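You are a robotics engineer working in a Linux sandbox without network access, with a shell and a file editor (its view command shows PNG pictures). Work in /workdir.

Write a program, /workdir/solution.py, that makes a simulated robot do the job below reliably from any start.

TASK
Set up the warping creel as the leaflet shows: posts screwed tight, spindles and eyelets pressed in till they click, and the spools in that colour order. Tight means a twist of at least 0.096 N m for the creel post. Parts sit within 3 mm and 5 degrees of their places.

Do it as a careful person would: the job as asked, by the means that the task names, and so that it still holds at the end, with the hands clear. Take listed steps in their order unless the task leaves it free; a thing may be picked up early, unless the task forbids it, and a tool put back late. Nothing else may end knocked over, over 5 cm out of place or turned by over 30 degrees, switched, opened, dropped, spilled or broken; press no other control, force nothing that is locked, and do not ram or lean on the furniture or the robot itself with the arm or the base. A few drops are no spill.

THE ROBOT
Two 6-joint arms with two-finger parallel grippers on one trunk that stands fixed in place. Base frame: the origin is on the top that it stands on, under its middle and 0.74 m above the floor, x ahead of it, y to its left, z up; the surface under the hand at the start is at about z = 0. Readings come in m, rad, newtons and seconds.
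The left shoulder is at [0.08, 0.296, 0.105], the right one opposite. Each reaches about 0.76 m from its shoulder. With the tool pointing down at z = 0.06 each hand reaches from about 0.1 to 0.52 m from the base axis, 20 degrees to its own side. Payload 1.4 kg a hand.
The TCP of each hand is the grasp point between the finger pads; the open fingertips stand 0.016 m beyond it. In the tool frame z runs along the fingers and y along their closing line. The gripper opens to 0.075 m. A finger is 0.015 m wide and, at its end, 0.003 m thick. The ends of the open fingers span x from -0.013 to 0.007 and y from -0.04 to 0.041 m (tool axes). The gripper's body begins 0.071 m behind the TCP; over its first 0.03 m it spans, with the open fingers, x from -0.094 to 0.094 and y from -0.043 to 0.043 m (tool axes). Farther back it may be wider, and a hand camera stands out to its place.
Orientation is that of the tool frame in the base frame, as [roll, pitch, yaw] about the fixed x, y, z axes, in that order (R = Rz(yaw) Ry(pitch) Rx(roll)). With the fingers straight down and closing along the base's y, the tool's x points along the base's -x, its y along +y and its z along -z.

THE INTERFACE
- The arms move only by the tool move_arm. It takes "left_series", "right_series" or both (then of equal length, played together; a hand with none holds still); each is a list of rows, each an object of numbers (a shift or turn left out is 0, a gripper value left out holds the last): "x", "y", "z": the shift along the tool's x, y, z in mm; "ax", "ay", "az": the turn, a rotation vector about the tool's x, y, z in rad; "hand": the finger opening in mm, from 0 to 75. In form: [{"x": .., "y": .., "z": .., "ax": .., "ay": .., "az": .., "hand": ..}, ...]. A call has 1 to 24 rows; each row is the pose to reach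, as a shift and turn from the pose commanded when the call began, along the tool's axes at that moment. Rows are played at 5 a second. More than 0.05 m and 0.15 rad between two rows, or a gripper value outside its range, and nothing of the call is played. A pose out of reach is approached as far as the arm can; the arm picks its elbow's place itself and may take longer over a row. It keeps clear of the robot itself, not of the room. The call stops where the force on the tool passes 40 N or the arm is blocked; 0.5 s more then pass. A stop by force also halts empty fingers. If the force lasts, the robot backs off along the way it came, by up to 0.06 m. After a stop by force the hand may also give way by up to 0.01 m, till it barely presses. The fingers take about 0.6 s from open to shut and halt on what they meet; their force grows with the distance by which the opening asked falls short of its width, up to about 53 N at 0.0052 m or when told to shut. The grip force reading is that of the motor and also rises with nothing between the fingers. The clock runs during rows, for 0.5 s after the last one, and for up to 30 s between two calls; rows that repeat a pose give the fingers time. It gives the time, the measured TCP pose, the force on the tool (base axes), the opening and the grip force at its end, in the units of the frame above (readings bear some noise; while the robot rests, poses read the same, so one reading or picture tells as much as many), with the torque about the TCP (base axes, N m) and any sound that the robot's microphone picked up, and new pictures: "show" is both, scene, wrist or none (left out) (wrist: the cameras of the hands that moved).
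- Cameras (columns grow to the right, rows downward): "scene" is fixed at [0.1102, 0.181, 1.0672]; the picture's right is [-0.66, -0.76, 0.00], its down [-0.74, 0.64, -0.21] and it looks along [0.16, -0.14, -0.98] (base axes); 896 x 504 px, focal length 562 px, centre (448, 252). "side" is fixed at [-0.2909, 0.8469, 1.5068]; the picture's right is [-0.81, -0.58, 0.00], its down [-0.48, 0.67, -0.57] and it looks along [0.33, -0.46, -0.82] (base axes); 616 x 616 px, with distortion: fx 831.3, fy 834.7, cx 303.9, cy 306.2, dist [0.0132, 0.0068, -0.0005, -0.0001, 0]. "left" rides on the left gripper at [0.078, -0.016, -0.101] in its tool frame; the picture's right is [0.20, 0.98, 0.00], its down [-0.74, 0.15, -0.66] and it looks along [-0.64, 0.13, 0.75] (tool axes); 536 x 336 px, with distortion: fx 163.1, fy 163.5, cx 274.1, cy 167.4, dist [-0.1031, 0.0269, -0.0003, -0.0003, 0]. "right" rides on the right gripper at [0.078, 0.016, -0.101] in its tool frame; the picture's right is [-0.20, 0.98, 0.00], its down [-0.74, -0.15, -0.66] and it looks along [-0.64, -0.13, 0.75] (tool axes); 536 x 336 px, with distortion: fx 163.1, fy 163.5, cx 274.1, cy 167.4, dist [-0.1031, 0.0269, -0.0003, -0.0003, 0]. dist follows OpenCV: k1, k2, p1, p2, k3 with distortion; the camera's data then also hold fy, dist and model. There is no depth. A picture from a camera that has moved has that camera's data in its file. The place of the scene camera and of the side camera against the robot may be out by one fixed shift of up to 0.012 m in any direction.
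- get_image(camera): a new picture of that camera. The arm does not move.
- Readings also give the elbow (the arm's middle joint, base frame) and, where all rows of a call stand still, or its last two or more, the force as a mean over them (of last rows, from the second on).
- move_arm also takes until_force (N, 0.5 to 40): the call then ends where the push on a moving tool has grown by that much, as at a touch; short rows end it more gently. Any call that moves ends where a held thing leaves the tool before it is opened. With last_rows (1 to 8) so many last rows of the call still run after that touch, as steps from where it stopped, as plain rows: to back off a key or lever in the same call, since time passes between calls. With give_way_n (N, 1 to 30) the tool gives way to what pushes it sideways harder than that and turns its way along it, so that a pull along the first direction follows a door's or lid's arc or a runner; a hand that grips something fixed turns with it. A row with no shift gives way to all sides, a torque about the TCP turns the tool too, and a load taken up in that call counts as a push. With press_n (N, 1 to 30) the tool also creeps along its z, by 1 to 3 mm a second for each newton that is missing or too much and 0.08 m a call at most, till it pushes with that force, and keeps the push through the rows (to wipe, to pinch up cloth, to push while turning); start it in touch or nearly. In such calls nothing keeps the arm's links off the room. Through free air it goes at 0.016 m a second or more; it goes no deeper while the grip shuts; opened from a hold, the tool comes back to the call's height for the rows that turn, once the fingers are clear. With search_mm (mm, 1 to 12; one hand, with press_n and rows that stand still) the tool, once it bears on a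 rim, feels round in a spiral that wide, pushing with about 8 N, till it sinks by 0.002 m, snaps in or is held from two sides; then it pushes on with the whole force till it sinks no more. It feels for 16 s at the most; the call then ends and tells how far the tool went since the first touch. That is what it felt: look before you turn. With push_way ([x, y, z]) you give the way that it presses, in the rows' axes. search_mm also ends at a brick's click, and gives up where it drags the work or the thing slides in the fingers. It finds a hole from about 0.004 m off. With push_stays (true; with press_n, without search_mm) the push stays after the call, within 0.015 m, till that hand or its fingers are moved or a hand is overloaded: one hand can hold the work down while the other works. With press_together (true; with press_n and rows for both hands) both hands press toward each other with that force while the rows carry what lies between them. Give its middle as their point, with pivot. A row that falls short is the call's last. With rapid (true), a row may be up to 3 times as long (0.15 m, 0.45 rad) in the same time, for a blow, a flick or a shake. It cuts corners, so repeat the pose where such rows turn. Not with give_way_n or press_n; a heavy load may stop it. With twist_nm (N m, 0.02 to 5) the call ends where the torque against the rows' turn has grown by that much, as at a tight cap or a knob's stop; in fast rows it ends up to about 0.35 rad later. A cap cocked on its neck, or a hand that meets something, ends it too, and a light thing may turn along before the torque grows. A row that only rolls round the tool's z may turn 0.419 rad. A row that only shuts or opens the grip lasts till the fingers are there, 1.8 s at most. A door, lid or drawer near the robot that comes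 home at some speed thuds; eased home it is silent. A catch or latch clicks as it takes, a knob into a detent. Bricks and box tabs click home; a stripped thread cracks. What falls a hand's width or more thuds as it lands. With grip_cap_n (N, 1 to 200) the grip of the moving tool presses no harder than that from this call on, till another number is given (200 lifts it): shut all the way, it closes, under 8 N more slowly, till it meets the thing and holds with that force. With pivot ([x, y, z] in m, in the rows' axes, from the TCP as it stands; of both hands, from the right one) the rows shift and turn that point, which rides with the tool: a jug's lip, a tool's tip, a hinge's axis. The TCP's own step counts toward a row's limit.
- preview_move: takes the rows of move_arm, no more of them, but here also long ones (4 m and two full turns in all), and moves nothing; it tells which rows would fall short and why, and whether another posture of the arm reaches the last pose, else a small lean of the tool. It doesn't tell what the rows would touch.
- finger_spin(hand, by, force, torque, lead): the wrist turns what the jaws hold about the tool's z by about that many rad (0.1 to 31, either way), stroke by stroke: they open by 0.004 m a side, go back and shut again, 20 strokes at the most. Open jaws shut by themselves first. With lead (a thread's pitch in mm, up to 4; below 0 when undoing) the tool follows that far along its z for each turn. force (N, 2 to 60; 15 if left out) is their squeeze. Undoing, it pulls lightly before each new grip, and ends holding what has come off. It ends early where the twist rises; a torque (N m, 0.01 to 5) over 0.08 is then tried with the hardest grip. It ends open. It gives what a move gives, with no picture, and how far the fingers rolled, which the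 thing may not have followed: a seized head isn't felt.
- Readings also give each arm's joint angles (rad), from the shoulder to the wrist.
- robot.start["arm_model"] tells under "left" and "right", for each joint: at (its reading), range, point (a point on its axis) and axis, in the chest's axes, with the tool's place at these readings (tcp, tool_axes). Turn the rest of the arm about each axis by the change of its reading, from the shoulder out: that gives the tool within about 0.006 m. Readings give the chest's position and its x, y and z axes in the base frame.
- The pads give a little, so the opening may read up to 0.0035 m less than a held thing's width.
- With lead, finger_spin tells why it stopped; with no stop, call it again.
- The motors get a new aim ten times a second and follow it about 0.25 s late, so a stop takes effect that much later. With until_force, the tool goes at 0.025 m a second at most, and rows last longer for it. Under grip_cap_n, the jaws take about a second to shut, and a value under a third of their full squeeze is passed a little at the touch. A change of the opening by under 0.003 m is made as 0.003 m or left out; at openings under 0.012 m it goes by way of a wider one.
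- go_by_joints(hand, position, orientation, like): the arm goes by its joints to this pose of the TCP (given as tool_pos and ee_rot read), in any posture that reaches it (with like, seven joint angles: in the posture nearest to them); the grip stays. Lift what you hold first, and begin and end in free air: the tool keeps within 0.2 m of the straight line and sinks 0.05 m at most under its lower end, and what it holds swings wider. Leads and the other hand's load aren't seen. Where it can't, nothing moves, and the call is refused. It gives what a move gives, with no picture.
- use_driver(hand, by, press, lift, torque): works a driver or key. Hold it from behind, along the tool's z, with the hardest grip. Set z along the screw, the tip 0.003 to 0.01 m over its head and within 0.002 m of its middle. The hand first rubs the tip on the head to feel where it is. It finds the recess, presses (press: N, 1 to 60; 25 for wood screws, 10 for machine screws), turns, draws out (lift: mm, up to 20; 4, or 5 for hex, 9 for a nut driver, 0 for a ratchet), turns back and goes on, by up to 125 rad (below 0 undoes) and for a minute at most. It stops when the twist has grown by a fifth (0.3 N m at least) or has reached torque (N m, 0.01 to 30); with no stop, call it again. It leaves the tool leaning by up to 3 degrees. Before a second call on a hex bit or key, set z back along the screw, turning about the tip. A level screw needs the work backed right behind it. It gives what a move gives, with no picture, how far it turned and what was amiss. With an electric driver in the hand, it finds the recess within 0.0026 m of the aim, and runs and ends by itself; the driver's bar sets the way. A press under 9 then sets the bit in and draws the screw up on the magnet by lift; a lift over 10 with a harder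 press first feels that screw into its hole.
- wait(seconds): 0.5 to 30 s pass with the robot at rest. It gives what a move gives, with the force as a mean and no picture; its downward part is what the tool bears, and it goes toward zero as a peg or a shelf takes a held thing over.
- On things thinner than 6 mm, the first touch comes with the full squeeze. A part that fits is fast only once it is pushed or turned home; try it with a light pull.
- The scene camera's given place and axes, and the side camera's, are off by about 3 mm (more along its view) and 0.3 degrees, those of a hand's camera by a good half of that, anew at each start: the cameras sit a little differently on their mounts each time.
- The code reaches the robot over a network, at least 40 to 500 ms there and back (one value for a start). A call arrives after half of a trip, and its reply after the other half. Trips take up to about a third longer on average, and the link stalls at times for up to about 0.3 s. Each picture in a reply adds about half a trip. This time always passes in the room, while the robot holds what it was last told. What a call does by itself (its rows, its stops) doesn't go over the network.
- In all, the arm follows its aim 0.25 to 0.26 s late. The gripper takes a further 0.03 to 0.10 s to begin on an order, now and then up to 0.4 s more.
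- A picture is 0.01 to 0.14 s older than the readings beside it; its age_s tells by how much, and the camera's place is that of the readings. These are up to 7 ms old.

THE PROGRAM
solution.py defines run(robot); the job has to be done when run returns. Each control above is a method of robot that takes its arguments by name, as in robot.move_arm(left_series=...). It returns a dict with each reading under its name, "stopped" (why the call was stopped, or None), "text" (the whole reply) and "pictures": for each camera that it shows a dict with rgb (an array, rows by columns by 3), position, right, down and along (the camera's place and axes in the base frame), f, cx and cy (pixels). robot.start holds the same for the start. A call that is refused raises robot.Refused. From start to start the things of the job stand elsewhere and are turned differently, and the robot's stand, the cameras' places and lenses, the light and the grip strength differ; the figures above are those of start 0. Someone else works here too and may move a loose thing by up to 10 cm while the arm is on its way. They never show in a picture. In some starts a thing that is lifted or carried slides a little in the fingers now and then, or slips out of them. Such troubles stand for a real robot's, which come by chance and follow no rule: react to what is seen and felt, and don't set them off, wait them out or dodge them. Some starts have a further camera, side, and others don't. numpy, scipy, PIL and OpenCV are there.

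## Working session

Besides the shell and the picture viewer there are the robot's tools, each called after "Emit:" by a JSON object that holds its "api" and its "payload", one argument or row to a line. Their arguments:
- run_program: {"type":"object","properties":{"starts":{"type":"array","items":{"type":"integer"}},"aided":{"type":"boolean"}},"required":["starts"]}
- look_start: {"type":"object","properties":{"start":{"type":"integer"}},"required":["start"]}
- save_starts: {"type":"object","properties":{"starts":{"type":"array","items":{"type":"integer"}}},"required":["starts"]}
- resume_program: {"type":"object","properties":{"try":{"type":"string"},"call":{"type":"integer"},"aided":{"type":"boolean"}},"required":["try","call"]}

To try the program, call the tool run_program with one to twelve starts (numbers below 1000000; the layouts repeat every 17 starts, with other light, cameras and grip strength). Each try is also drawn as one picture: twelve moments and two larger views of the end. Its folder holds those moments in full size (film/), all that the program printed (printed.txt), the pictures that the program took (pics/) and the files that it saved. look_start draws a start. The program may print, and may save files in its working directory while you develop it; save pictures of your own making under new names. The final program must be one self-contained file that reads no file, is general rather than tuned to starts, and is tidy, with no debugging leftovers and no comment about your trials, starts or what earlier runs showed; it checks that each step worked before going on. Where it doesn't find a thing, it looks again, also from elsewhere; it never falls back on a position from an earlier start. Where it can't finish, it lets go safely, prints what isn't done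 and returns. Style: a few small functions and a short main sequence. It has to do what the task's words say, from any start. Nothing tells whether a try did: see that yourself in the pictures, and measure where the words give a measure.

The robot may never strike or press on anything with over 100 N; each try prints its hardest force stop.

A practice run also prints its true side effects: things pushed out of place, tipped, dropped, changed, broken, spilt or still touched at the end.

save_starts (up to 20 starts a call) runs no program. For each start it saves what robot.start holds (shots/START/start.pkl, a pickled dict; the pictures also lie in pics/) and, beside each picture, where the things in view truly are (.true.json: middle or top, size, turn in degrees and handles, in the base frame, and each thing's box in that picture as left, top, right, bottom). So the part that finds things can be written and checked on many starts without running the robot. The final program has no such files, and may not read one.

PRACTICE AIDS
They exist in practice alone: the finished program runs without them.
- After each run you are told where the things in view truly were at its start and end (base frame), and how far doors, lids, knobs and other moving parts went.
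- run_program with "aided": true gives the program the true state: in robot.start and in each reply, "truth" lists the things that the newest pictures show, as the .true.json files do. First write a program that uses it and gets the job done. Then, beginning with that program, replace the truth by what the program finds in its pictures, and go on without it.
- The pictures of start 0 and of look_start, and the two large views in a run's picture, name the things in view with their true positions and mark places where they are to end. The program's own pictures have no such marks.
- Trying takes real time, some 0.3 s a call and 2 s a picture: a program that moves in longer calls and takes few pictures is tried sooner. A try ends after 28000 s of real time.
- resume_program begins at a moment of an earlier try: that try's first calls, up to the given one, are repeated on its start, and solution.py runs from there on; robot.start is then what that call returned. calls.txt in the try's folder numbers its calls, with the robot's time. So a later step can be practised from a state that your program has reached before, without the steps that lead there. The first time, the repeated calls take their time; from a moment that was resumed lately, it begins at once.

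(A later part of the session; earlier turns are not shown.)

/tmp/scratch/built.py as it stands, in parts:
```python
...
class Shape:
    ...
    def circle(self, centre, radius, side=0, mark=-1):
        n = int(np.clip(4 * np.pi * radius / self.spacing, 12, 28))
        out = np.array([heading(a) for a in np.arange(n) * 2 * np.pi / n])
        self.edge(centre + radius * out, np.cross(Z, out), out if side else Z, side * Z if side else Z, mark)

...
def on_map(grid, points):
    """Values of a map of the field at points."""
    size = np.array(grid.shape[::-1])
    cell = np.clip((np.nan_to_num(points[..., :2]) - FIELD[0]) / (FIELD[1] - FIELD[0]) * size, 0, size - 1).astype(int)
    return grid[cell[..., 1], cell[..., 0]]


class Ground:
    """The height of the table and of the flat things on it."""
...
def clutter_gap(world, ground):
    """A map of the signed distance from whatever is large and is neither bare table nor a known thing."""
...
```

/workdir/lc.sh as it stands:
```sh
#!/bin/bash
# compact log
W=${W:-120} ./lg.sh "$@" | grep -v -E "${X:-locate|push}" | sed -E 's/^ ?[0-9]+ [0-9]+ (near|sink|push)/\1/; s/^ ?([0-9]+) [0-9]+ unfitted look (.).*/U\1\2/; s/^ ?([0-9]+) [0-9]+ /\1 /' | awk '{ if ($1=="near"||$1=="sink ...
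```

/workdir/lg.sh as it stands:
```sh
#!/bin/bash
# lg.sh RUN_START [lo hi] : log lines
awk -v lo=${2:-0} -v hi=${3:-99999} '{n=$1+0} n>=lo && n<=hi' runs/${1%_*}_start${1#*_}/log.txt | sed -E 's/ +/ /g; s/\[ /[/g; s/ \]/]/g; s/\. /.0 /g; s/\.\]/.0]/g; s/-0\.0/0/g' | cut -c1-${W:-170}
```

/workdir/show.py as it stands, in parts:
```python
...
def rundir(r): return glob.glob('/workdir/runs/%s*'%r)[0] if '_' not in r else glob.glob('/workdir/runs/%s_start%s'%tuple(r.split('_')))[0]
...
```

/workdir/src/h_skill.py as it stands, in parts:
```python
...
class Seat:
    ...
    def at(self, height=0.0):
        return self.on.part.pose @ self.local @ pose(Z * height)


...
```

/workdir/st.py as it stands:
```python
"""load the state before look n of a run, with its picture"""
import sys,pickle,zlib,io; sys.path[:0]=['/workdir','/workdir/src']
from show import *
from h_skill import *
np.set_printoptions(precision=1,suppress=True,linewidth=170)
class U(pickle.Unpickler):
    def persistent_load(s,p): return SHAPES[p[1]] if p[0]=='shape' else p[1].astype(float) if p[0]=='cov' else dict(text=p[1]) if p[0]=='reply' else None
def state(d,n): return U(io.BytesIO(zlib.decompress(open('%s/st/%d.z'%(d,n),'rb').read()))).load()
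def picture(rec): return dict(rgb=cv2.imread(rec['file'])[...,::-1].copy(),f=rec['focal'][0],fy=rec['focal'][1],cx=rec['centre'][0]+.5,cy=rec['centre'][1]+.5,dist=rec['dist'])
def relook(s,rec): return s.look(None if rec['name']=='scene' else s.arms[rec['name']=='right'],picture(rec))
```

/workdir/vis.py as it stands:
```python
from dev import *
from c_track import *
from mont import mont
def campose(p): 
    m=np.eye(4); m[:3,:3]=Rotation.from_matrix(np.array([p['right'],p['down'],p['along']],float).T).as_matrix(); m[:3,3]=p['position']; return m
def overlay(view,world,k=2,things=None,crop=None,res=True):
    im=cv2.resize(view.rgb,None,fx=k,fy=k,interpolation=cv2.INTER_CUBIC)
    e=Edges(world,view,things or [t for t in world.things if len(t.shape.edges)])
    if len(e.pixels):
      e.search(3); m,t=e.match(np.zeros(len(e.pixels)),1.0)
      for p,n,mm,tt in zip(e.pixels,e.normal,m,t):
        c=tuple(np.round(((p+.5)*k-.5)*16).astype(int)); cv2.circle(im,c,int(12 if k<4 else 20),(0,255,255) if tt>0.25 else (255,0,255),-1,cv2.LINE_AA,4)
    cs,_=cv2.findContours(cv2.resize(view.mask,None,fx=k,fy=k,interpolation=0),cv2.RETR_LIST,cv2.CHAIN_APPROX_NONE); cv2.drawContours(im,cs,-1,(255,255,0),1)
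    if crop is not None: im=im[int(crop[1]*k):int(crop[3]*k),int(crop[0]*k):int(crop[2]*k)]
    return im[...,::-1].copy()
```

Emit:
{"api": "run_program", "payload": {
  "starts": [73,74,75,76,77,78,79,80,82,83],
  "aided": true
}}

```text
start 73: the program ran to its end; ended at 2007 s after 859 calls; force stops 0; side effects: none; picture: runs/034_start73/film.png
truly, at the start (base frame, m): warp spool middle [0.389, -0.055, 0.044], turned 18.0 degrees; warp spool middle [0.454, 0.14, 0.036], turned -70.0 degrees; warp spool middle [0.442, 0.043, 0.044], turned 124.0 degrees; warp spool middle [0.299, -0.077, 0.044], turned 76.0 degrees; guide rail middle [0.357, 0.676, 0.018], turned 0.0 degrees; creel spindle middle [0.185, 0.636, 0.017], turned 113.0 degrees; creel spindle middle [0.458, 0.589, 0.019], turned -37.0 degrees; creel spindle middle [0.28, 0.732, 0.017], turned 123.0 degrees; creel spindle middle [0.234, 0.483, 0.011], turned -59.0 degrees; creel post middle [0.402, 0.54, 0.104], turned -90.0 degrees; creel post middle [0.402, 0.61, 0.104], turned -90.0 degrees; guide eyelet middle [0.229, 0.11, 0.01], turned -166.0 degrees; guide eyelet middle [0.272, 0.117, 0.01], turned 159.0 degrees; guide eyelet middle [0.289, 0.037, 0.018], turned 79.0 degrees; guide eyelet middle [0.328, -0.012, 0.018], turned 76.0 degrees; creel base middle [0.337, 0.3, 0.017], turned -90.0 degrees
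truly, at the end (base frame, m): warp spool middle [0.338, 0.4, 0.075], turned 114.0 degrees; warp spool middle [0.339, 0.334, 0.075], turned -71.0 degrees; warp spool middle [0.34, 0.267, 0.075], turned 177.0 degrees; warp spool middle [0.34, 0.201, 0.075], turned 82.0 degrees; guide rail middle [0.339, 0.3, 0.193], turned -89.0 degrees; creel spindle middle [0.339, 0.332, 0.072], turned 80.0 degrees; creel spindle middle [0.341, 0.2, 0.072], turned -160.0 degrees; creel spindle middle [0.338, 0.398, 0.072], turned -19.0 degrees; creel spindle middle [0.34, 0.266, 0.072], turned 148.0 degrees; creel post middle [0.337, 0.441, 0.109], turned -125.0 degrees; creel post middle [0.341, 0.157, 0.109], turned -127.0 degrees; guide eyelet middle [0.34, 0.201, 0.202], turned 144.0 degrees; guide eyelet middle [0.339, 0.267, 0.202], turned 140.0 degrees; guide eyelet middle [0.337, 0.399, 0.202], turned 157.0 degrees; guide eyelet middle [0.338, 0.333, 0.202], turned 177.0 degrees; creel base middle [0.339, 0.299, 0.017], turned -89.0 degrees

start 74: the program ran to its end; ended at 2108 s after 951 calls; force stops 0; side effects: none; picture: runs/034_start74/film.png
truly, at the start (base frame, m): warp spool middle [0.401, 0.001, 0.044], turned -87.0 degrees; warp spool middle [0.464, 0.229, 0.036], turned 173.0 degrees; warp spool middle [0.313, 0.113, 0.044], turned -124.0 degrees; warp spool middle [0.324, 0.015, 0.044], turned -70.0 degrees; guide rail middle [0.357, 0.726, 0.018], turned 0.0 degrees; creel spindle middle [0.209, 0.531, 0.011], turned -105.0 degrees; creel spindle middle [0.466, 0.611, 0.019], turned 132.0 degrees; creel spindle middle [0.436, 0.54, 0.017], turned -59.0 degrees; creel spindle middle [0.179, 0.662, 0.016], turned 150.0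 degrees; creel post middle [0.402, 0.59, 0.104], turned -90.0 degrees; creel post middle [0.402, 0.66, 0.104], turned -90.0 degrees; guide eyelet middle [0.208, 0.147, 0.022], turned 148.0 degrees; guide eyelet middle [0.326, -0.043, 0.018], turned -42.0 degrees; guide eyelet middle [0.221, -0.031, 0.025], turned -57.0 degrees; guide eyelet middle [0.254, 0.035, 0.018], turned 154.0 degrees; creel base middle [0.337, 0.35, 0.017], turned -90.0 degrees
truly, at the end (base frame, m): warp spool middle [0.338, 0.45, 0.075], turned 114.0 degrees; warp spool middle [0.338, 0.383, 0.075], turned -157.0 degrees; warp spool middle [0.339, 0.318, 0.075], turned 6.0 degrees; warp spool middle [0.339, 0.252, 0.075], turned -83.0 degrees; guide rail middle [0.338, 0.351, 0.193], turned 90.0 degrees; creel spindle middle [0.338, 0.449, 0.072], turned -77.0 degrees; creel spindle middle [0.338, 0.251, 0.072], turned 149.0 degrees; creel spindle middle [0.338, 0.317, 0.072], turned -71.0 degrees; creel spindle middle [0.338, 0.383, 0.072], turned 120.0 degrees; creel post middle [0.338, 0.492, 0.109], turned -147.0 degrees; creel post middle [0.338, 0.208, 0.109], turned -133.0 degrees; guide eyelet middle [0.338, 0.252, 0.202], turned -119.0 degrees; guide eyelet middle [0.338, 0.45, 0.202], turned 175.0 degrees; guide eyelet middle [0.338, 0.318, 0.202], turned 106.0 degrees; guide eyelet middle [0.338, 0.384, 0.202], turned 149.0 degrees; creel base middle [0.338, 0.35, 0.017], turned -90.0 degrees

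start 75: the program ran to its end; ended at 2085 s after 943 calls; force stops 1, the hardest at 48 N; side effects: guest towel was pushed out of place; picture: runs/034_start75/film.png
truly, at the start (base frame, m): warp spool middle [0.373, -0.139, 0.044], turned 20.0 degrees; warp spool middle [0.317, -0.061, 0.044], turned -101.0 degrees; warp spool middle [0.395, -0.032, 0.044], turned -116.0 degrees; warp spool middle [0.267, -0.155, 0.044], turned -90.0 degrees; guide rail middle [0.307, 0.576, 0.018], turned 0.0 degrees; creel spindle middle [0.4, 0.53, 0.019], turned 144.0 degrees; creel spindle middle [0.271, 0.375, 0.011], turned -88.0 degrees; creel spindle middle [0.394, 0.445, 0.021], turned 128.0 degrees; creel spindle middle [0.328, 0.636, 0.016], turned 77.0 degrees; creel post middle [0.352, 0.44, 0.104], turned -90.0 degrees; creel post middle [0.352, 0.51, 0.104], turned -90.0 degrees; guide eyelet middle [0.22, -0.141, 0.018], turned -42.0 degrees; guide eyelet middle [0.245, -0.05, 0.018], turned 8.0 degrees; guide eyelet middle [0.238, -0.208, 0.018], turned 105.0 degrees; guide eyelet middle [0.343, -0.2, 0.017], turned 74.0 degrees; towel middle [0.411, -0.362, 0.02], its own corners [[0.465, -0.448, 0.001], [0.46, -0.35, 0.001], [0.372, -0.295, 0.001], [0.344, -0.366, 0.001]], 17% lying open
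truly, at the end (base frame, m): warp spool middle [0.288, 0.299, 0.075], turned 88.0 degrees; warp spool middle [0.288, 0.231, 0.075], turned 179.0 degrees; warp spool middle [0.287, 0.166, 0.075], turned 168.0 degrees; warp spool middle [0.288, 0.101, 0.075], turned -141.0 degrees; guide rail middle [0.287, 0.199, 0.193], turned 90.0 degrees; creel spindle middle [0.288, 0.298, 0.072], turned -149.0 degrees; creel spindle middle [0.288, 0.1, 0.072], turned -131.0 degrees; creel spindle middle [0.288, 0.232, 0.072], turned 175.0 degrees; creel spindle middle [0.288, 0.166, 0.072], turned 177.0 degrees; creel post middle [0.288, 0.341, 0.109], turned -134.0 degrees; creel post middle [0.288, 0.057, 0.109], turned -164.0 degrees; guide eyelet middle [0.287, 0.166, 0.202], turned 167.0 degrees; guide eyelet middle [0.287, 0.1, 0.202], turned -155.0 degrees; guide eyelet middle [0.287, 0.232, 0.202], turned -177.0 degrees; guide eyelet middle [0.287, 0.298, 0.202], turned -144.0 degrees; spindle board middle [0.307, 0.509, 0.014], turned -90.0 degrees

start 76: the program ran to its end; ended at 1762 s after 853 calls; force stops 1, the hardest at 40 N; side effects: none; picture: runs/034_start76/film.png
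truly, at the start (base frame, m): warp spool middle [0.42, -0.308, 0.044], turned -177.0 degrees; warp spool middle [0.317, -0.215, 0.044], turned -90.0 degrees; warp spool middle [0.412, -0.215, 0.044], turned -90.0 degrees; warp spool middle [0.346, -0.291, 0.044], turned 156.0 degrees; guide rail middle [0.357, 0.426, 0.018], turned 0.0 degrees; creel spindle middle [0.178, 0.269, 0.017], turned -139.0 degrees; creel spindle middle [0.426, 0.489, 0.016], turned 63.0 degrees; creel spindle middle [0.329, 0.23, 0.011], turned -81.0 degrees; creel spindle middle [0.312, 0.36, 0.067], turned -90.0 degrees; creel post middle [0.402, 0.29, 0.104], turned -90.0 degrees; creel post middle [0.402, 0.36, 0.104], turned -90.0 degrees; guide eyelet middle [0.31, -0.362, 0.018], turned 147.0 degrees; guide eyelet middle [0.269, -0.223, 0.018], turned -95.0 degrees; guide eyelet middle [0.289, -0.283, 0.017], turned -13.0 degrees; guide eyelet middle [0.3, -0.168, 0.017], turned -10.0 degrees; spool board middle [0.337, -0.26, 0.013], turned -90.0 degrees
truly, at the end (base frame, m): warp spool middle [0.338, 0.148, 0.075], turned -112.0 degrees; warp spool middle [0.336, 0.082, 0.075], turned -114.0 degrees; warp spool middle [0.334, 0.017, 0.075], turned -56.0 degrees; warp spool middle [0.33, -0.051, 0.075], turned 143.0 degrees; guide rail middle [0.335, 0.049, 0.193], turned -92.0 degrees; creel spindle middle [0.338, 0.147, 0.072], turned 67.0 degrees; creel spindle middle [0.335, 0.081, 0.072], turned 104.0 degrees; creel spindle middle [0.333, 0.015, 0.072], turned 54.0 degrees; creel spindle middle [0.331, -0.051, 0.072], turned -21.0 degrees; creel post middle [0.339, 0.19, 0.109], turned -93.0 degrees; creel post middle [0.33, -0.094, 0.109], turned -160.0 degrees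; guide eyelet middle [0.334, 0.016, 0.202], turned -95.0 degrees; guide eyelet middle [0.336, 0.082, 0.202], turned -171.0 degrees; guide eyelet middle [0.338, 0.148, 0.202], turned -171.0 degrees; guide eyelet middle [0.332, -0.05, 0.202], turned -108.0 degrees; spindle board middle [0.357, 0.36, 0.014], turned -90.0 degrees

start 77: the program ran to its end; ended at 2703 s after 1067 calls; force stops 0; side effects: none; picture: runs/034_start77/film.png
truly, at the start (base frame, m): warp spool middle [0.44, -0.236, 0.044], turned 49.0 degrees; warp spool middle [0.334, -0.202, 0.044], turned -90.0 degrees; warp spool middle [0.454, -0.074, 0.036], turned 141.0 degrees; warp spool middle [0.317, -0.338, 0.044], turned 44.0 degrees; guide rail middle [0.357, 0.426, 0.018], turned 0.0 degrees; creel spindle middle [0.396, 0.234, 0.016], turned -105.0 degrees; creel spindle middle [0.226, 0.222, 0.018], turned -62.0 degrees; creel spindle middle [0.322, 0.534, 0.011], turned -123.0 degrees; creel spindle middle [0.309, 0.229, 0.011], turned -98.0 degrees; creel post middle [0.402, 0.29, 0.104], turned -90.0 degrees; creel post middle [0.402, 0.36, 0.104], turned -90.0 degrees; guide eyelet middle [0.385, -0.302, 0.018], turned -31.0 degrees; guide eyelet middle [0.267, -0.18, 0.018], turned 86.0 degrees; guide eyelet middle [0.275, -0.278, 0.018], turned 122.0 degrees; guide eyelet middle [0.226, -0.325, 0.025], turned -91.0 degrees; spindle board middle [0.357, 0.36, 0.014], turned -90.0 degrees
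truly, at the end (base frame, m): warp spool middle [0.34, 0.15, 0.075], turned -175.0 degrees; warp spool middle [0.339, 0.082, 0.075], turned -107.0 degrees; warp spool middle [0.337, 0.016, 0.075], turned 111.0 degrees; warp spool middle [0.337, -0.049, 0.075], turned 62.0 degrees; guide rail middle [0.339, 0.05, 0.193], turned -91.0 degrees; creel spindle middle [0.34, 0.148, 0.072], turned 151.0 degrees; creel spindle middle [0.337, -0.05, 0.072], turned 147.0 degrees; creel spindle middle [0.339, 0.082, 0.072], turned -100.0 degrees; creel spindle middle [0.338, 0.016, 0.072], turned 125.0 degrees; creel post middle [0.34, 0.191, 0.109], turned -99.0 degrees; creel post middle [0.337, -0.093, 0.109], turned -161.0 degrees; guide eyelet middle [0.337, -0.049, 0.202], turned -96.0 degrees; guide eyelet middle [0.338, 0.017, 0.202], turned -5.0 degrees; guide eyelet middle [0.34, 0.149, 0.202], turned -89.0 degrees; guide eyelet middle [0.339, 0.083, 0.202], turned -98.0 degrees; spindle board middle [0.357, 0.36, 0.014], turned -90.0 degrees

start 78: the program ran to its end; ended at 2107 s after 971 calls; force stops 0; side effects: none; picture: runs/034_start78/film.png
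truly, at the start (base frame, m): warp spool middle [0.287, -0.081, 0.044], turned 3.0 degrees; warp spool middle [0.217, 0.035, 0.044], turned -90.0 degrees; warp spool middle [0.31, 0.064, 0.044], turned 31.0 degrees; warp spool middle [0.206, -0.054, 0.044], turned -168.0 degrees; guide rail middle [0.257, 0.676, 0.018], turned 0.0 degrees; creel spindle middle [0.202, 0.827, 0.011], turned -151.0 degrees; creel spindle middle [0.216, 0.725, 0.016], turned 32.0 degrees; creel spindle middle [0.119, 0.475, 0.015], turned -33.0 degrees; creel spindle middle [0.365, 0.49, 0.017], turned -49.0 degrees; creel post middle [0.302, 0.54, 0.104], turned -90.0 degrees; creel post middle [0.302, 0.61, 0.104], turned -90.0 degrees; guide eyelet middle [0.177, 0.089, 0.019], turned -120.0 degrees; guide eyelet middle [0.168, 0.041, 0.017], turned -31.0 degrees; guide eyelet middle [0.312, 0.003, 0.018], turned -26.0 degrees; guide eyelet middle [0.144, -0.109, 0.02], turned 85.0 degrees; towel middle [0.361, -0.262, 0.02], its own corners [[0.415, -0.348, 0.001], [0.41, -0.25, 0.001], [0.322, -0.195, 0.001], [0.294, -0.266, 0.001]], 17% lying open
truly, at the end (base frame, m): warp spool middle [0.238, 0.398, 0.075], turned 56.0 degrees; warp spool middle [0.241, 0.333, 0.075], turned -44.0 degrees; warp spool middle [0.24, 0.266, 0.075], turned 8.0 degrees; warp spool middle [0.242, 0.199, 0.075], turned 174.0 degrees; guide rail middle [0.24, 0.298, 0.193], turned -89.0 degrees; creel spindle middle [0.24, 0.332, 0.072], turned -66.0 degrees; creel spindle middle [0.241, 0.2, 0.072], turned 153.0 degrees; creel spindle middle [0.241, 0.266, 0.072], turned -128.0 degrees; creel spindle middle [0.239, 0.398, 0.072], turned 49.0 degrees; creel post middle [0.239, 0.441, 0.109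], turned -135.0 degrees; creel post middle [0.242, 0.157, 0.109], turned -113.0 degrees; guide eyelet middle [0.242, 0.199, 0.202], turned -101.0 degrees; guide eyelet middle [0.239, 0.397, 0.202], turned -110.0 degrees; guide eyelet middle [0.241, 0.265, 0.202], turned -55.0 degrees; guide eyelet middle [0.24, 0.331, 0.202], turned -79.0 degrees; creel base middle [0.24, 0.299, 0.017], turned -89.0 degrees

start 79: the program ran to its end; ended at 2079 s after 924 calls; force stops 0; side effects: none; picture: runs/034_start79/film.png
truly, at the start (base frame, m): warp spool middle [0.392, -0.24, 0.044], turned -73.0 degrees; warp spool middle [0.354, -0.119, 0.044], turned -149.0 degrees; warp spool middle [0.469, 0.013, 0.036], turned 168.0 degrees; warp spool middle [0.442, -0.146, 0.044], turned 20.0 degrees; guide rail middle [0.357, 0.526, 0.018], turned 0.0 degrees; creel spindle middle [0.221, 0.345, 0.017], turned -36.0 degrees; creel spindle middle [0.199, 0.425, 0.021], turned -79.0 degrees; creel spindle middle [0.461, 0.332, 0.016], turned -4.0 degrees; creel spindle middle [0.382, 0.586, 0.016], turned 78.0 degrees; creel post middle [0.402, 0.39, 0.104], turned -90.0 degrees; creel post middle [0.402, 0.46, 0.104], turned -90.0 degrees; guide eyelet middle [0.28, -0.123, 0.017], turned 144.0 degrees; guide eyelet middle [0.295, -0.028, 0.009], turned 92.0 degrees; guide eyelet middle [0.271, -0.187, 0.018], turned 92.0 degrees; guide eyelet middle [0.239, -0.034, 0.01], turned 178.0 degrees; towel middle [0.461, -0.412, 0.02], its own corners [[0.515, -0.498, 0.001], [0.51, -0.4, 0.001], [0.422, -0.345, 0.001], [0.394, -0.416, 0.001]], 17% lying open
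truly, at the end (base frame, m): warp spool middle [0.339, 0.249, 0.075], turned -43.0 degrees; warp spool middle [0.338, 0.183, 0.075], turned 175.0 degrees; warp spool middle [0.338, 0.117, 0.075], turned 138.0 degrees; warp spool middle [0.338, 0.05, 0.075], turned -19.0 degrees; guide rail middle [0.339, 0.15, 0.193], turned -90.0 degrees; creel spindle middle [0.339, 0.249, 0.072], turned -142.0 degrees; creel spindle middle [0.338, 0.051, 0.072], turned 133.0 degrees; creel spindle middle [0.338, 0.183, 0.072], turned 1.0 degrees; creel spindle middle [0.338, 0.117, 0.072], turned 173.0 degrees; creel post middle [0.339, 0.292, 0.109], turned -145.0 degrees; creel post middle [0.338, 0.008, 0.109], turned -145.0 degrees; guide eyelet middle [0.339, 0.117, 0.202], turned 176.0 degrees; guide eyelet middle [0.339, 0.183, 0.202], turned 79.0 degrees; guide eyelet middle [0.338, 0.051, 0.202], turned 166.0 degrees; guide eyelet middle [0.339, 0.249, 0.202], turned 178.0 degrees; spindle board middle [0.357, 0.46, 0.014], turned -90.0 degrees

start 80: the program ran to its end; ended at 2602 s after 1178 calls; force stops 0; side effects: none; picture: runs/034_start80/film.png
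truly, at the start (base frame, m): warp spool middle [0.36, 0.043, 0.044], turned -149.0 degrees; warp spool middle [0.413, 0.192, 0.036], turned 159.0 degrees; warp spool middle [0.355, 0.119, 0.044], turned 72.0 degrees; warp spool middle [0.28, -0.028, 0.044], turned -2.0 degrees; guide rail middle [0.307, 0.726, 0.018], turned 0.0 degrees; creel spindle middle [0.196, 0.822, 0.011], turned -66.0 degrees; creel spindle middle [0.362, 0.781, 0.015], turned 171.0 degrees; creel spindle middle [0.285, 0.786, 0.017], turned 81.0 degrees; creel spindle middle [0.12, 0.639, 0.016], turned 136.0 degrees; creel post middle [0.352, 0.59, 0.104], turned -90.0 degrees; creel post middle [0.352, 0.66, 0.104], turned -90.0 degrees; guide eyelet middle [0.407, -0.032, 0.017], turned 56.0 degrees; guide eyelet middle [0.17, 0.145, 0.022], turned -126.0 degrees; guide eyelet middle [0.182, 0.017, 0.025], turned -90.0 degrees; guide eyelet middle [0.265, 0.031, 0.018], turned 139.0 degrees; towel middle [0.411, -0.212, 0.02], its own corners [[0.465, -0.298, 0.001], [0.46, -0.2, 0.001], [0.372, -0.145, 0.001], [0.344, -0.216, 0.001]], 17% lying open
truly, at the end (base frame, m): warp spool middle [0.288, 0.448, 0.075], turned -105.0 degrees; warp spool middle [0.289, 0.381, 0.075], turned -153.0 degrees; warp spool middle [0.289, 0.317, 0.075], turned -135.0 degrees; warp spool middle [0.29, 0.249, 0.075], turned -28.0 degrees; guide rail middle [0.289, 0.349, 0.193], turned 90.0 degrees; creel spindle middle [0.289, 0.448, 0.072], turned 57.0 degrees; creel spindle middle [0.29, 0.25, 0.072], turned 150.0 degrees; creel spindle middle [0.29, 0.316, 0.072], turned -137.0 degrees; creel spindle middle [0.289, 0.382, 0.072], turned -19.0 degrees; creel post middle [0.288, 0.491,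 0.109], turned -116.0 degrees; creel post middle [0.29, 0.207, 0.109], turned -130.0 degrees; guide eyelet middle [0.288, 0.448, 0.202], turned 55.0 degrees; guide eyelet middle [0.282, 0.25, 0.209], turned -90.0 degrees; guide eyelet middle [0.289, 0.316, 0.202], turned -109.0 degrees; guide eyelet middle [0.288, 0.382, 0.202], turned -127.0 degrees; creel base middle [0.289, 0.349, 0.017], turned -90.0 degrees
FAILED the eyelet did not click

start 82: the program ran to its end; ended at 2783 s after 1197 calls; force stops 0; side effects: none; picture: runs/034_start82/film.png
truly, at the start (base frame, m): warp spool middle [0.329, -0.039, 0.044], turned 86.0 degrees; warp spool middle [0.266, 0.031, 0.044], turned -94.0 degrees; warp spool middle [0.36, 0.055, 0.044], turned 128.0 degrees; warp spool middle [0.26, -0.059, 0.044], turned -94.0 degrees; guide rail middle [0.307, 0.676, 0.018], turned 0.0 degrees; creel spindle middle [0.232, 0.764, 0.011], turned -95.0 degrees; creel spindle middle [0.303, 0.752, 0.016], turned 31.0 degrees; creel spindle middle [0.124, 0.591, 0.011], turned -176.0 degrees; creel spindle middle [0.436, 0.544, 0.02], turned -61.0 degrees; creel post middle [0.352, 0.54, 0.104], turned -90.0 degrees; creel post middle [0.352, 0.61, 0.104], turned -90.0 degrees; guide eyelet middle [0.317, -0.098, 0.018], turned 19.0 degrees; guide eyelet middle [0.214, 0.144, 0.01], turned -128.0 degrees; guide eyelet middle [0.204, -0.083, 0.018], turned -87.0 degrees; guide eyelet middle [0.209, 0.005, 0.018], turned -91.0 degrees; towel middle [0.411, -0.262, 0.02], its own corners [[0.465, -0.348, 0.001], [0.46, -0.25, 0.001], [0.372, -0.195, 0.001], [0.344, -0.266, 0.001]], 17% lying open
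truly, at the end (base frame, m): warp spool middle [0.287, 0.4, 0.075], turned 134.0 degrees; warp spool middle [0.287, 0.334, 0.075], turned -60.0 degrees; warp spool middle [0.285, 0.267, 0.075], turned 21.0 degrees; warp spool middle [0.284, 0.202, 0.075], turned -85.0 degrees; guide rail middle [0.285, 0.301, 0.193], turned -91.0 degrees; creel spindle middle [0.286, 0.334, 0.072], turned 27.0 degrees; creel spindle middle [0.285, 0.268, 0.072], turned 83.0 degrees; creel spindle middle [0.287, 0.4, 0.072], turned -86.0 degrees; creel spindle middle [0.284, 0.202, 0.072], turned 155.0 degrees; creel post middle [0.283, 0.159, 0.109], turned 157.0 degrees; creel post middle [0.288, 0.443, 0.109], turned -157.0 degrees; guide eyelet middle [0.283, 0.202, 0.202], turned -179.0 degrees; guide eyelet middle [0.286, 0.334, 0.202], turned -157.0 degrees; guide eyelet middle [0.287, 0.4, 0.202], turned 169.0 degrees; guide eyelet middle [0.285, 0.268, 0.202], turned 152.0 degrees; spindle board middle [0.315, 0.581, 0.014], turned -84.0 degrees

start 83: the program ran to its end; ended at 1882 s after 900 calls; force stops 0; side effects: none; picture: runs/034_start83/film.png
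truly, at the start (base frame, m): warp spool middle [0.361, 0.02, 0.044], turned 56.0 degrees; warp spool middle [0.279, 0.095, 0.044], turned -85.0 degrees; warp spool middle [0.401, 0.119, 0.044], turned -41.0 degrees; warp spool middle [0.287, 0.005, 0.044], turned -85.0 degrees; guide rail middle [0.307, 0.726, 0.018], turned 0.0 degrees; creel spindle middle [0.417, 0.635, 0.019], turned -60.0 degrees; creel spindle middle [0.228, 0.784, 0.016], turned 75.0 degrees; creel spindle middle [0.096, 0.584, 0.011], turned -18.0 degrees; creel spindle middle [0.387, 0.782, 0.018], turned 153.0 degrees; creel post middle [0.352, 0.59, 0.104], turned -90.0 degrees; creel post middle [0.352, 0.66, 0.104], turned -90.0 degrees; guide eyelet middle [0.217, 0.141, 0.018], turned -79.0 degrees; guide eyelet middle [0.196, 0.066, 0.025], turned -85.0 degrees; guide eyelet middle [0.23, 0.085, 0.017], turned 48.0 degrees; guide eyelet middle [0.24, -0.026, 0.017], turned 5.0 degrees; towel middle [0.411, -0.212, 0.02], its own corners [[0.465, -0.298, 0.001], [0.46, -0.2, 0.001], [0.372, -0.145, 0.001], [0.344, -0.216, 0.001]], 17% lying open
truly, at the end (base frame, m): warp spool middle [0.286, 0.449, 0.075], turned 130.0 degrees; warp spool middle [0.285, 0.383, 0.075], turned 3.0 degrees; warp spool middle [0.285, 0.318, 0.075], turned 19.0 degrees; warp spool middle [0.284, 0.25, 0.075], turned -96.0 degrees; guide rail middle [0.286, 0.349, 0.193], turned 89.0 degrees; creel spindle middle [0.285, 0.317, 0.072], turned 140.0 degrees; creel spindle middle [0.287, 0.449, 0.072], turned 124.0 degrees; creel spindle middle [0.285, 0.251, 0.072], turned -98.0 degrees; creel spindle middle [0.286, 0.383, 0.072], turned 131.0 degrees; creel post middle [0.288, 0.492, 0.109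], turned -157.0 degrees; creel post middle [0.284, 0.208, 0.109], turned -164.0 degrees; guide eyelet middle [0.286, 0.382, 0.202], turned -170.0 degrees; guide eyelet middle [0.285, 0.25, 0.202], turned 56.0 degrees; guide eyelet middle [0.287, 0.448, 0.202], turned -132.0 degrees; guide eyelet middle [0.286, 0.316, 0.202], turned 130.0 degrees; creel base middle [0.286, 0.35, 0.017], turned -91.0 degrees
```

```bash
cd /workdir; for s in 73 74 75 76 77 78 79 80 82 83; do echo "== $s"; grep -E "SNAG|stopped|force|lost|left the" runs/034_start$s/log.txt | cut -c1-170 | head -30; done
```

```text
== 73
== 74
 389  949    lost spindle -4.596063015008647
== 75
 240  641 SNAG the fingers missed the spindle 
 259  681 SNAG the fingers do not get round the spindle 
 751 1664 SNAG the fingers missed the eyelet 
 762 1691    !! ['stopped in row 2 (right hand): the force on the tool passed its limit at 48 N (the readings are from after the stop); the commanded pose is now the meas
 764 1694 SNAG the eyelet did not come up 
 766 1698    lost eyelet -8
 771 1709    lost eyelet -8.525278037239309
== 76
 321  748    !! ['stopped in row 8 (left hand): the force on the tool passed its limit at 40 N (the readings are from after the stop); the commanded pose is now the measu
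 321  748 SNAG the hand stopped short of the spindle 
== 77
 257  755 SNAG things have moved 
 257  755    lost spindle -5.391075858290391
 818 2090 SNAG the eyelet does not go in 
 876 2233    lost eyelet -7.964353399793286
== 78
 233  620    lost yellow -9.79323045213171
 361  883 SNAG the tray came up with the spindle 
 361  883    lost rail -13.889545942571727
 530 1242    lost red -4.016436615017288
== 79
 315  771 SNAG things have moved 
 315  771    lost spindle -4.198017921354873
 613 1380    !! ['stopped in row 6 (left hand): the held thing left the tool; the commanded pose is now the measured one']
 619 1392 SNAG the rail is not to be seen in the hand 
 621 1401    lost rail -8
== 80
 118  370    lost red -5.415356294000523
 881 2120 SNAG the fingers do not get round the eyelet 
 967 2294 SNAG the eyelet did not click 
 982 2314 SNAG the eyelet did not click 
 997 2336 SNAG the eyelet did not click 
1012 2358 SNAG the eyelet did not click 
1027 2380 SNAG the eyelet did not click 
1042 2402 SNAG the eyelet did not click 
1057 2423 SNAG the eyelet did not click 
1072 2444 SNAG the eyelet did not click 
1087 2465 SNAG the eyelet did not click 
1102 2488 SNAG the eyelet did not click 
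1117 2510 SNAG the eyelet did not click 
1132 2530 SNAG the eyelet did not click 
1147 2553 SNAG the eyelet did not click 
1162 2576 SNAG the eyelet did not click 
1177 2598 SNAG the eyelet did not click 
== 82
 688 1715    !! ['stopped in row 17 (left hand): the held thing left the tool; the commanded pose is now the measured one']
 695 1726 SNAG the rail is not to be seen in the hand 
 697 1734    lost rail -8
 795 1930 SNAG the rail does not go in 
 822 2006 SNAG the rail met something 
 824 2010    lost rail -8
 839 2050    lost rail -36.63725535498782
 848 2074 SNAG the hand stopped short of the rail 
== 83
 366  854    lost spindle -6.119421780946482
```

```bash
cd /workdir; ./lc.sh 034_75 725 800; ./lc.sh 034_80 870 985; cat show.py | head -60
```

```text
728 seated [0.0 0 4.9 0.0 0 0] 0.7533206613033601
736 press left lean 48 [0.0 4.4 6.3 3.5 23.6 -3.4]
738 !! ['heard: snap']
741 CHECKPOINT 11 cpu 227 | U744r | U746r
746 eyelet [435.3 -302.5 9.0] right merit 14.1 [-7.5 0.0 7.4 0.0 105.0 0.0] 
750 reached [-0.3 1.1 1.9] [1.0 0.4 2.7]
751 gripped 2.2 [-0.8 -0.6 2.1 -0.1 0.2 0.3]
751 SNAG the fingers missed the eyelet 
757 eyelet [222.4 -140.8 17.8] right merit 7.1 [11.4 0.0 -10.9 0.0 -75.0 0.0] rest
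761 reached [0.5 0.6 2.4] [-0.4 -0.7 3.9]
762 !! ['stopped in row 2 (right hand): the force on the tool passed its limit at 48 N (the readings are from afte
762 gripped 11.1 [-44.9 -365.7 -406.5 126.1 -12.6 9.0]
763 !! ['heard: thud']
764 SNAG the eyelet did not come up 
766 lost eyelet -8
771 lost eyelet -8.525278037239309
771 eyelet [236.7 -209.5 17.9] right merit 13.4 [-11.0 0.0 3.5 0.0 90.0 0.0] 
776 reached [-0.8 -0.7 0.6] [-0.8 0.6 4.7]
777 gripped 17.6 [-0.3 -1.2 0.5 0.2 -0.2 0.3]
785 hover 0 0 [-2.6 -1.2 33.7] in hand [3.7 -0.3 10.7 0 -89.9 -0.1]
786 hook [-8.2 -1.5] -6.2
787 hook [-6.5 3.3] -0.8
788 hook [-5.1 2.2] -0.5
789 hook [-3.0 1.3] -0.2
790 hook [1.4 -0.9] 0.8
791 hook [2.5 -0.5] 0.9
792 hook [2.9 -1.2] 0.6
795 hook [-8.8 2.7] -4.1
796 hook [-7.6 4.0] -1.9
797 hook [-5.6 2.7] -1.1
798 hook [-2.9 2.1] -0.3
799 hook [0.4 0] 0.7


874 reached [-0.4 -5.5 0.0] [-0.3 -0.8 2.6]
877 reached [-1.5 -6.0 0.1] [-0.7 0.2 3.1]
880 reached [-0.3 -6.3 0.5] [-0.2 -0.9 1.4]
881 SNAG the fingers do not get round the eyelet 
885 eyelet [104.1 152.4 8.9] left merit 13.7 [-11.4 0.0 7.4 0.0 110.0 0.0] 
888 reached [-1.2 -5.1 0.8] [-1.8 0.6 3.3]
891 reached [-1.6 -5.0 0.5] [0.9 -1.0 3.5]
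894 reached [0.0 -5.3 1.5] [-1.7 -1.5 5.2]
895 gripped 18.0 [-0.7 -2.1 -1.2 1.1 -0.4 -0.2]
903 hover 0 0 [-3.0 0.5 35.6] in hand [3.3 0.3 11.6 0.0 -111.2 0.2]
904 hook [-7.6 -2.2] -4.5
905 hook [-7.6 1.4] 2.5
906 hook [-5.1 2.3] 3.6
907 hook [-3.1 2.5] 4.4
908 hook [1.3 1.3] 3.7
909 hook [2.8 2.3] 3.7
910 hook [7.5 0] 3.4
912 eased [-7.3 -2.2 11.4] [0.1 0.4 -0.4] 18.4 | sink [3.2 -1.2 11.9] [-2.1 0.8 -1.3] | sink [5.9 -0.4 10.7] [-2.4 -1.3 3.4] | sink [1.9 -0.9 9.9] [3.4 0.7 2.7] | sink [3.5 0.3 9.6] [-2.2 0.5 1.3]
919 hook [-7.8 1.3] -5.7
920 hook [-8.8 2.1] 3.2
921 hook [-5.4 2.9] 3.6
922 hook [-3.2 2.4] 3.2
923 hook [1.7 3.6] 3.0
924 hook [3.6 4.3] 3.8
925 hook [6.0 5.0] 3.8
927 eased [-5.1 -6.4 10.4] [0.7 0.8 -0.6] 18.4 | sink [5.4 -6.3 11.0] [-0.8 -0.3 -0.1] | sink [7.1 -6.5 9.6] [-0.8 0.7 4.8] | sink [3.7 -7.9 10.6] [1.9 -0.4 2.9] | sink [5.1 -6.0 9.7] [-1.7 -1.1 2.8]
934 hook [-7.5 -4.2] -5.2
935 hook [-7.9 -1.8] 4.5
936 hook [-5.8 -1.4] 4.8
937 hook [-2.9 -0.8] 3.7
938 hook [1.4 -1.2] 3.7
939 hook [4.1 -0.8] 4.3
940 hook [7.0 0.4] 4.9
942 eased [-7.2 -1.7 9.2] [0.8 1.2 -0.6] 18.4 | sink [2.4 -0.9 8.3] [-1.6 -0.9 -2.4] | sink [4.5 -0.1 6.2] [-2.3 -2.9 3.2]
945 down [5.3 0.1 6.1] [-2.3 -2.5 3.5]
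949 seated [0 0 2.7 0 0.0 0.0] 0.5540150723630017
957 press left lean 22 [0.0 4.7 6.6 10.2 -3.2 1.1]
967 SNAG the eyelet did not click 
972 press left lean 30 [0.0 4.5 6.5 7.9 -14.0 4.3]
982 SNAG the eyelet did not click 

"""show.py RUN call... [-z kind] : overlays of recorded looks"""
import sys,glob,pickle; sys.path[:0]=['/workdir','/workdir/src']
from c_track import *
from vis import overlay
from mont import mont
def looks(d):
    out=[]
    with open(d+'/looks.pkl','rb') as f:
        while True:
            try: out.append(pickle.load(f))
            except EOFError: break
    fs=sorted((f for f in glob.glob(d+'/pics/*.png') if not f.split('/')[-1].startswith('000')),key=lambda f:int(f.split('/')[-1].split('_')[0]))
    real=[r for r in out if r['n']>0]
    for r,f in zip(real[::-1],fs[::-1]): r['file']=f
    for r in out: r.setdefault('file',d+'/pics/000_scene.png')
    return out
def rundir(r): return glob.glob('/workdir/runs/%s*'%r)[0] if '_' not in r else glob.glob('/workdir/runs/%s_start%s'%tuple(r.split('_')))[0]
def rebuild(d,rec):
    w=World(); f=rec['file']
    v=View(dict(rgb=cv2.imread(f)[...,::-1].copy(),f=rec['focal'][0],fy=rec['focal'][1],cx=rec['centre'][0]+.5,cy=rec['centre'][1]+.5,dist=rec['dist']),Node(w,rec['pose']),np.unpackbits(rec['mask'])[:np.prod(rec['size'])].reshape(rec['size']))
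    for t in rec['things']: Node(w,t[1],kind=t[0])
    return w,v
if __name__=='__main__':
    a=sys.argv[1:]; opt={}
    for k in('-z','-k','-c','-r','-w'):
        if k in a: i=a.index(k); opt[k]=a[i+1]; del a[i:i+2]
    d=rundir(a[0]); L=looks(d); want=[]
    for x in a[1:]:
        lo,hi=(x.split('-')*2)[:2] if '-' in x else (x,x); want+=[r for r in L if int(lo)<=r['n']<=int(hi)]
    ims=[]
    for r in want:
        w,v=rebuild(d,r); k=float(opt.get('-k',1.5 if r['name']!='scene' else .9)); crop=None
        if '-z' in opt:
            z=opt['-z']
            if ',' in z: p=np.array(list(map(float,z.split(','))))/1000
            else: p=[apply(t[1],Z*SHAPES[t[0]].bounds[0,2]) for t in r['things'] if t[4]=='hand'][0]
            c=v.project(p); h=int(opt.get('-w',45)); c=np.clip(c,h,np.array(r['size'][::-1])-h); crop=[*(c-h),*(c+h)]; k=float(opt.get('-k',4))
        ims.append(overlay(v,w,k,crop=crop))
        if '-r' in opt: im=cv2.resize(v.rgb,None,fx=k,fy=k,interpolation=cv2.INTER_CUBIC)[...,::-1]; ims[-1]=im if crop is None else im[int(crop[1]*k):int(crop[3]*k),int(crop[0]*k):int(crop[2]*k)]
        print(r['n'],r['name'],r['fitted'],' '.join('%s:%.0f/%.0f'%(t[0][:3],t[3][1],t[3][0]) for t in r['things'] if t[3] is not None and t[3][0]>3))
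    mont(ims,int(opt.get('-c',4 if '-z' in opt else 2)),'/workdir/v/m.png',labels=['%d %s'%(r['n'],r['name']) for r in want])
```

```bash
cd /workdir; export OMP_NUM_THREADS=1; W=400 C=600 X=zzz ./lc.sh 034_75 738 772; sed -n 755,770p runs/034_start75/calls.txt | cut -c1-300; python show.py 034_75 744-766 -c 3 -k 1.0
```

```text
738 !! ['heard: snap']
741 CHECKPOINT 11 cpu 227 | U744r | U746r
746 locate eyelet [436.5 -302.2 9.5] [0.9 -0.4 0.3] 19 0.58
746 eyelet [435.3 -302.5 9.0] right merit 14.1 [-7.5 0.0 7.4 0.0 105.0 0.0] 
750 reached [-0.3 1.1 1.9] [1.0 0.4 2.7]
751 gripped 2.2 [-0.8 -0.6 2.1 -0.1 0.2 0.3]
751 SNAG the fingers missed the eyelet 
757 locate eyelet [222.1 -139.8 17.6] [-0.3 0.9 0] 28 0.72
757 eyelet [222.4 -140.8 17.8] right merit 7.1 [11.4 0.0 -10.9 0.0 -75.0 0.0] rest
761 reached [0.5 0.6 2.4] [-0.4 -0.7 3.9]
762 !! ['stopped in row 2 (right hand): the force on the tool passed its limit at 48 N (the readings are from after the stop); the commanded pose is now the measured one']
762 gripped 11.1 [-44.9 -365.7 -406.5 126.1 -12.6 9.0]
763 !! ['heard: thud']
764 SNAG the eyelet did not come up 
766 lost eyelet -8
771 locate eyelet [236.6 -208.9 20.0] [-0.6 0.8 0] 26 0.68
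771 locate eyelet [172.6 -499.7 9.5] [-0.1 -1.0 0.0] 0 0.00
771 lost eyelet -8.525278037239309
771 locate eyelet [176.4 -494.8 9.5] [1.0 0 0.0] 0 0.00
771 eyelet [236.7 -209.5 17.9] right merit 13.4 [-11.0 0.0 3.5 0.0 90.0 0.0] 

755 1670.1 s get_image
756 1673.7 s move_arm
757 1673.8 s get_image
758 1682.9 s move_arm
759 1687.2 s move_arm
760 1687.3 s get_image
761 1689.7 s move_arm
762 1691.2 s move_arm
763 1692.4 s go_by_joints
764 1694.5 s move_arm
765 1695.9 s move_arm
766 1697.8 s move_arm
767 1703.3 s move_arm
768 1704.2 s move_arm
769 1704.3 s get_image
770 1708.6 s move_arm
744 right False eye:4/18
746 right False eye:4/17
749 right True spo:19/27 eye:3/19
755 right True spo:109/138 eye:16/19 eye:8/16
757 right True bas:21/50 spi:18/34 spo:127/171 lab:11/13 rai:7/13 pos:26/53 blu:8/19 red:8/24 yel:9/21 whi:11/24 spi:4/13 spi:4/12 spi:5/16 eye:1/15 eye:11/18 eye:5/19
760 right True spo:95/138 eye:2/18 eye:5/18 eye:2/15
```

View /workdir/v/m.png

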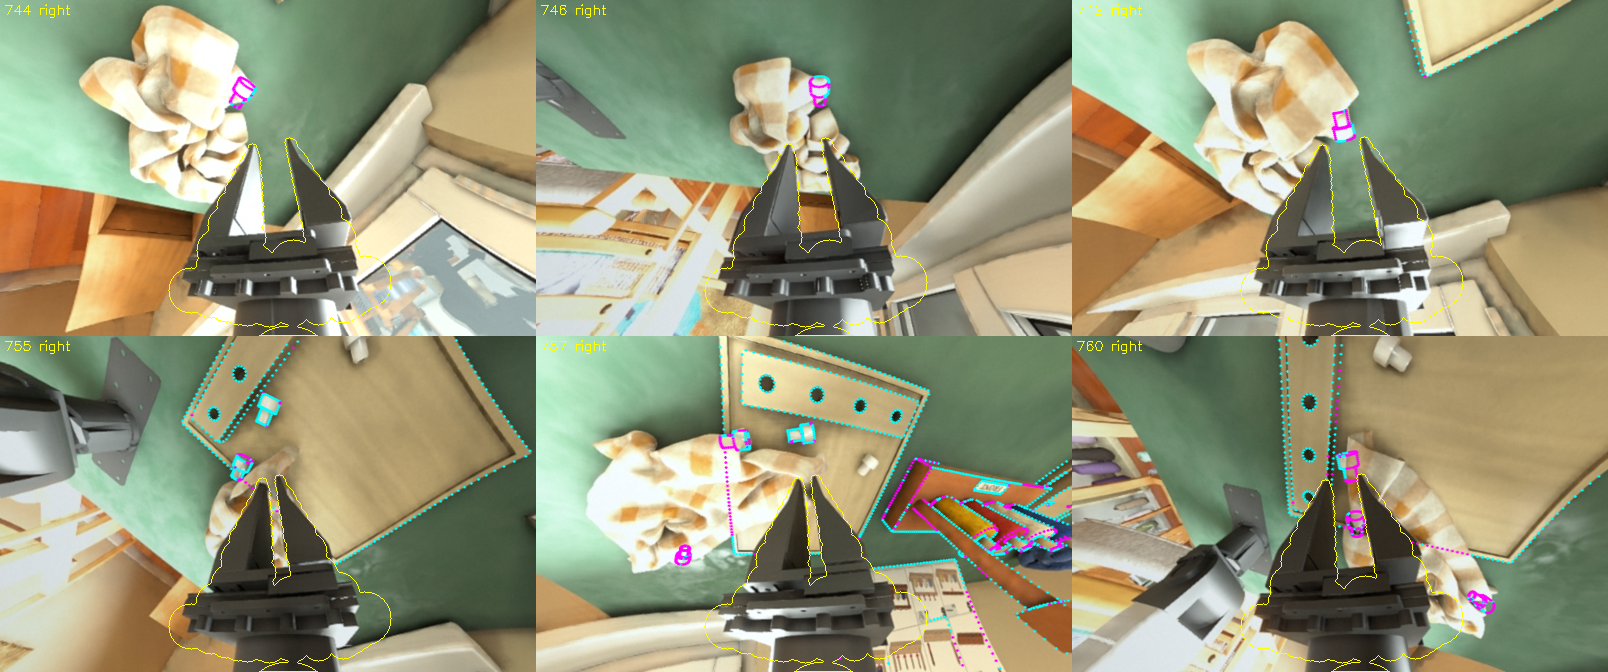

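```bash
cd /workdir; export OMP_NUM_THREADS=1; grep -n "locate eyelet" runs/034_start75/log.txt | head -12; cat > t17.py <<'E'
from st import *
d=rundir(sys.argv[1]); n=int(sys.argv[2]); s=state(d,n); p=np.array(list(map(float,sys.argv[3].split(','))))/1000
g=Ground(s); c=clutter_gap(s,g); print('gap',on_map(c,p))
im=np.dstack([s.bare*120,(c<0)*200,(g.at(GRID)>0)*200]).astype(np.uint8); im=cv2.resize(im,None,fx=4,fy=4,interpolation=cv2.INTER_NEAREST)
cv2.circle(im,tuple(((p[:2]-FIELD[0])/CELL*4).astype(int)),8,(255,255,255)); cv2.imwrite('v/m.png',im[:900].transpose(1,0,2))
E
python t17.py 034_75 746 436,-302,0
```

```text
269: 692 1530    locate eyelet [48.9 69.4  9.7] [ 0.9 -0.3  0.3] 6 0.56
270: 697 1542    locate eyelet [ 342.8 -202.5   21.6] [-0.5  0.8  0.3] 17 0.46
271: 697 1542    locate eyelet [ 488.4 -408.8    9.7] [-0.1  1.   0.3] 8 0.51
272: 703 1560    locate eyelet [ 344.1 -201.4   17.7] [ 0.3 -0.9  0.3] 30 0.67
273: 703 1560    locate eyelet [ 438.3 -307.4    9.5] [0.1 1.  0. ] 19 0.51
274: 703 1560    locate eyelet [ 221.7 -138.3   17.6] [-0.1  1.   0.3] 18 0.53
275: 703 1560    locate eyelet [ 238.1 -205.3   17.2] [-0.2  0.9  0.3] 12 0.53
296: 746 1651    locate eyelet [ 436.5 -302.2    9.5] [ 0.9 -0.4  0.3] 19 0.58
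301: 757 1674    locate eyelet [ 222.1 -139.8   17.6] [-0.3  0.9 -0. ] 28 0.72
309: 771 1709    locate eyelet [ 236.6 -208.9   20. ] [-0.6  0.8 -0. ] 26 0.68
310: 771 1709    locate eyelet [ 172.6 -499.7    9.5] [-0.1 -1.   0. ] 0 0.00
312: 771 1709    locate eyelet [ 176.4 -494.8    9.5] [ 1. -0.  0.] 0 0.00
gap 0.0390075
```

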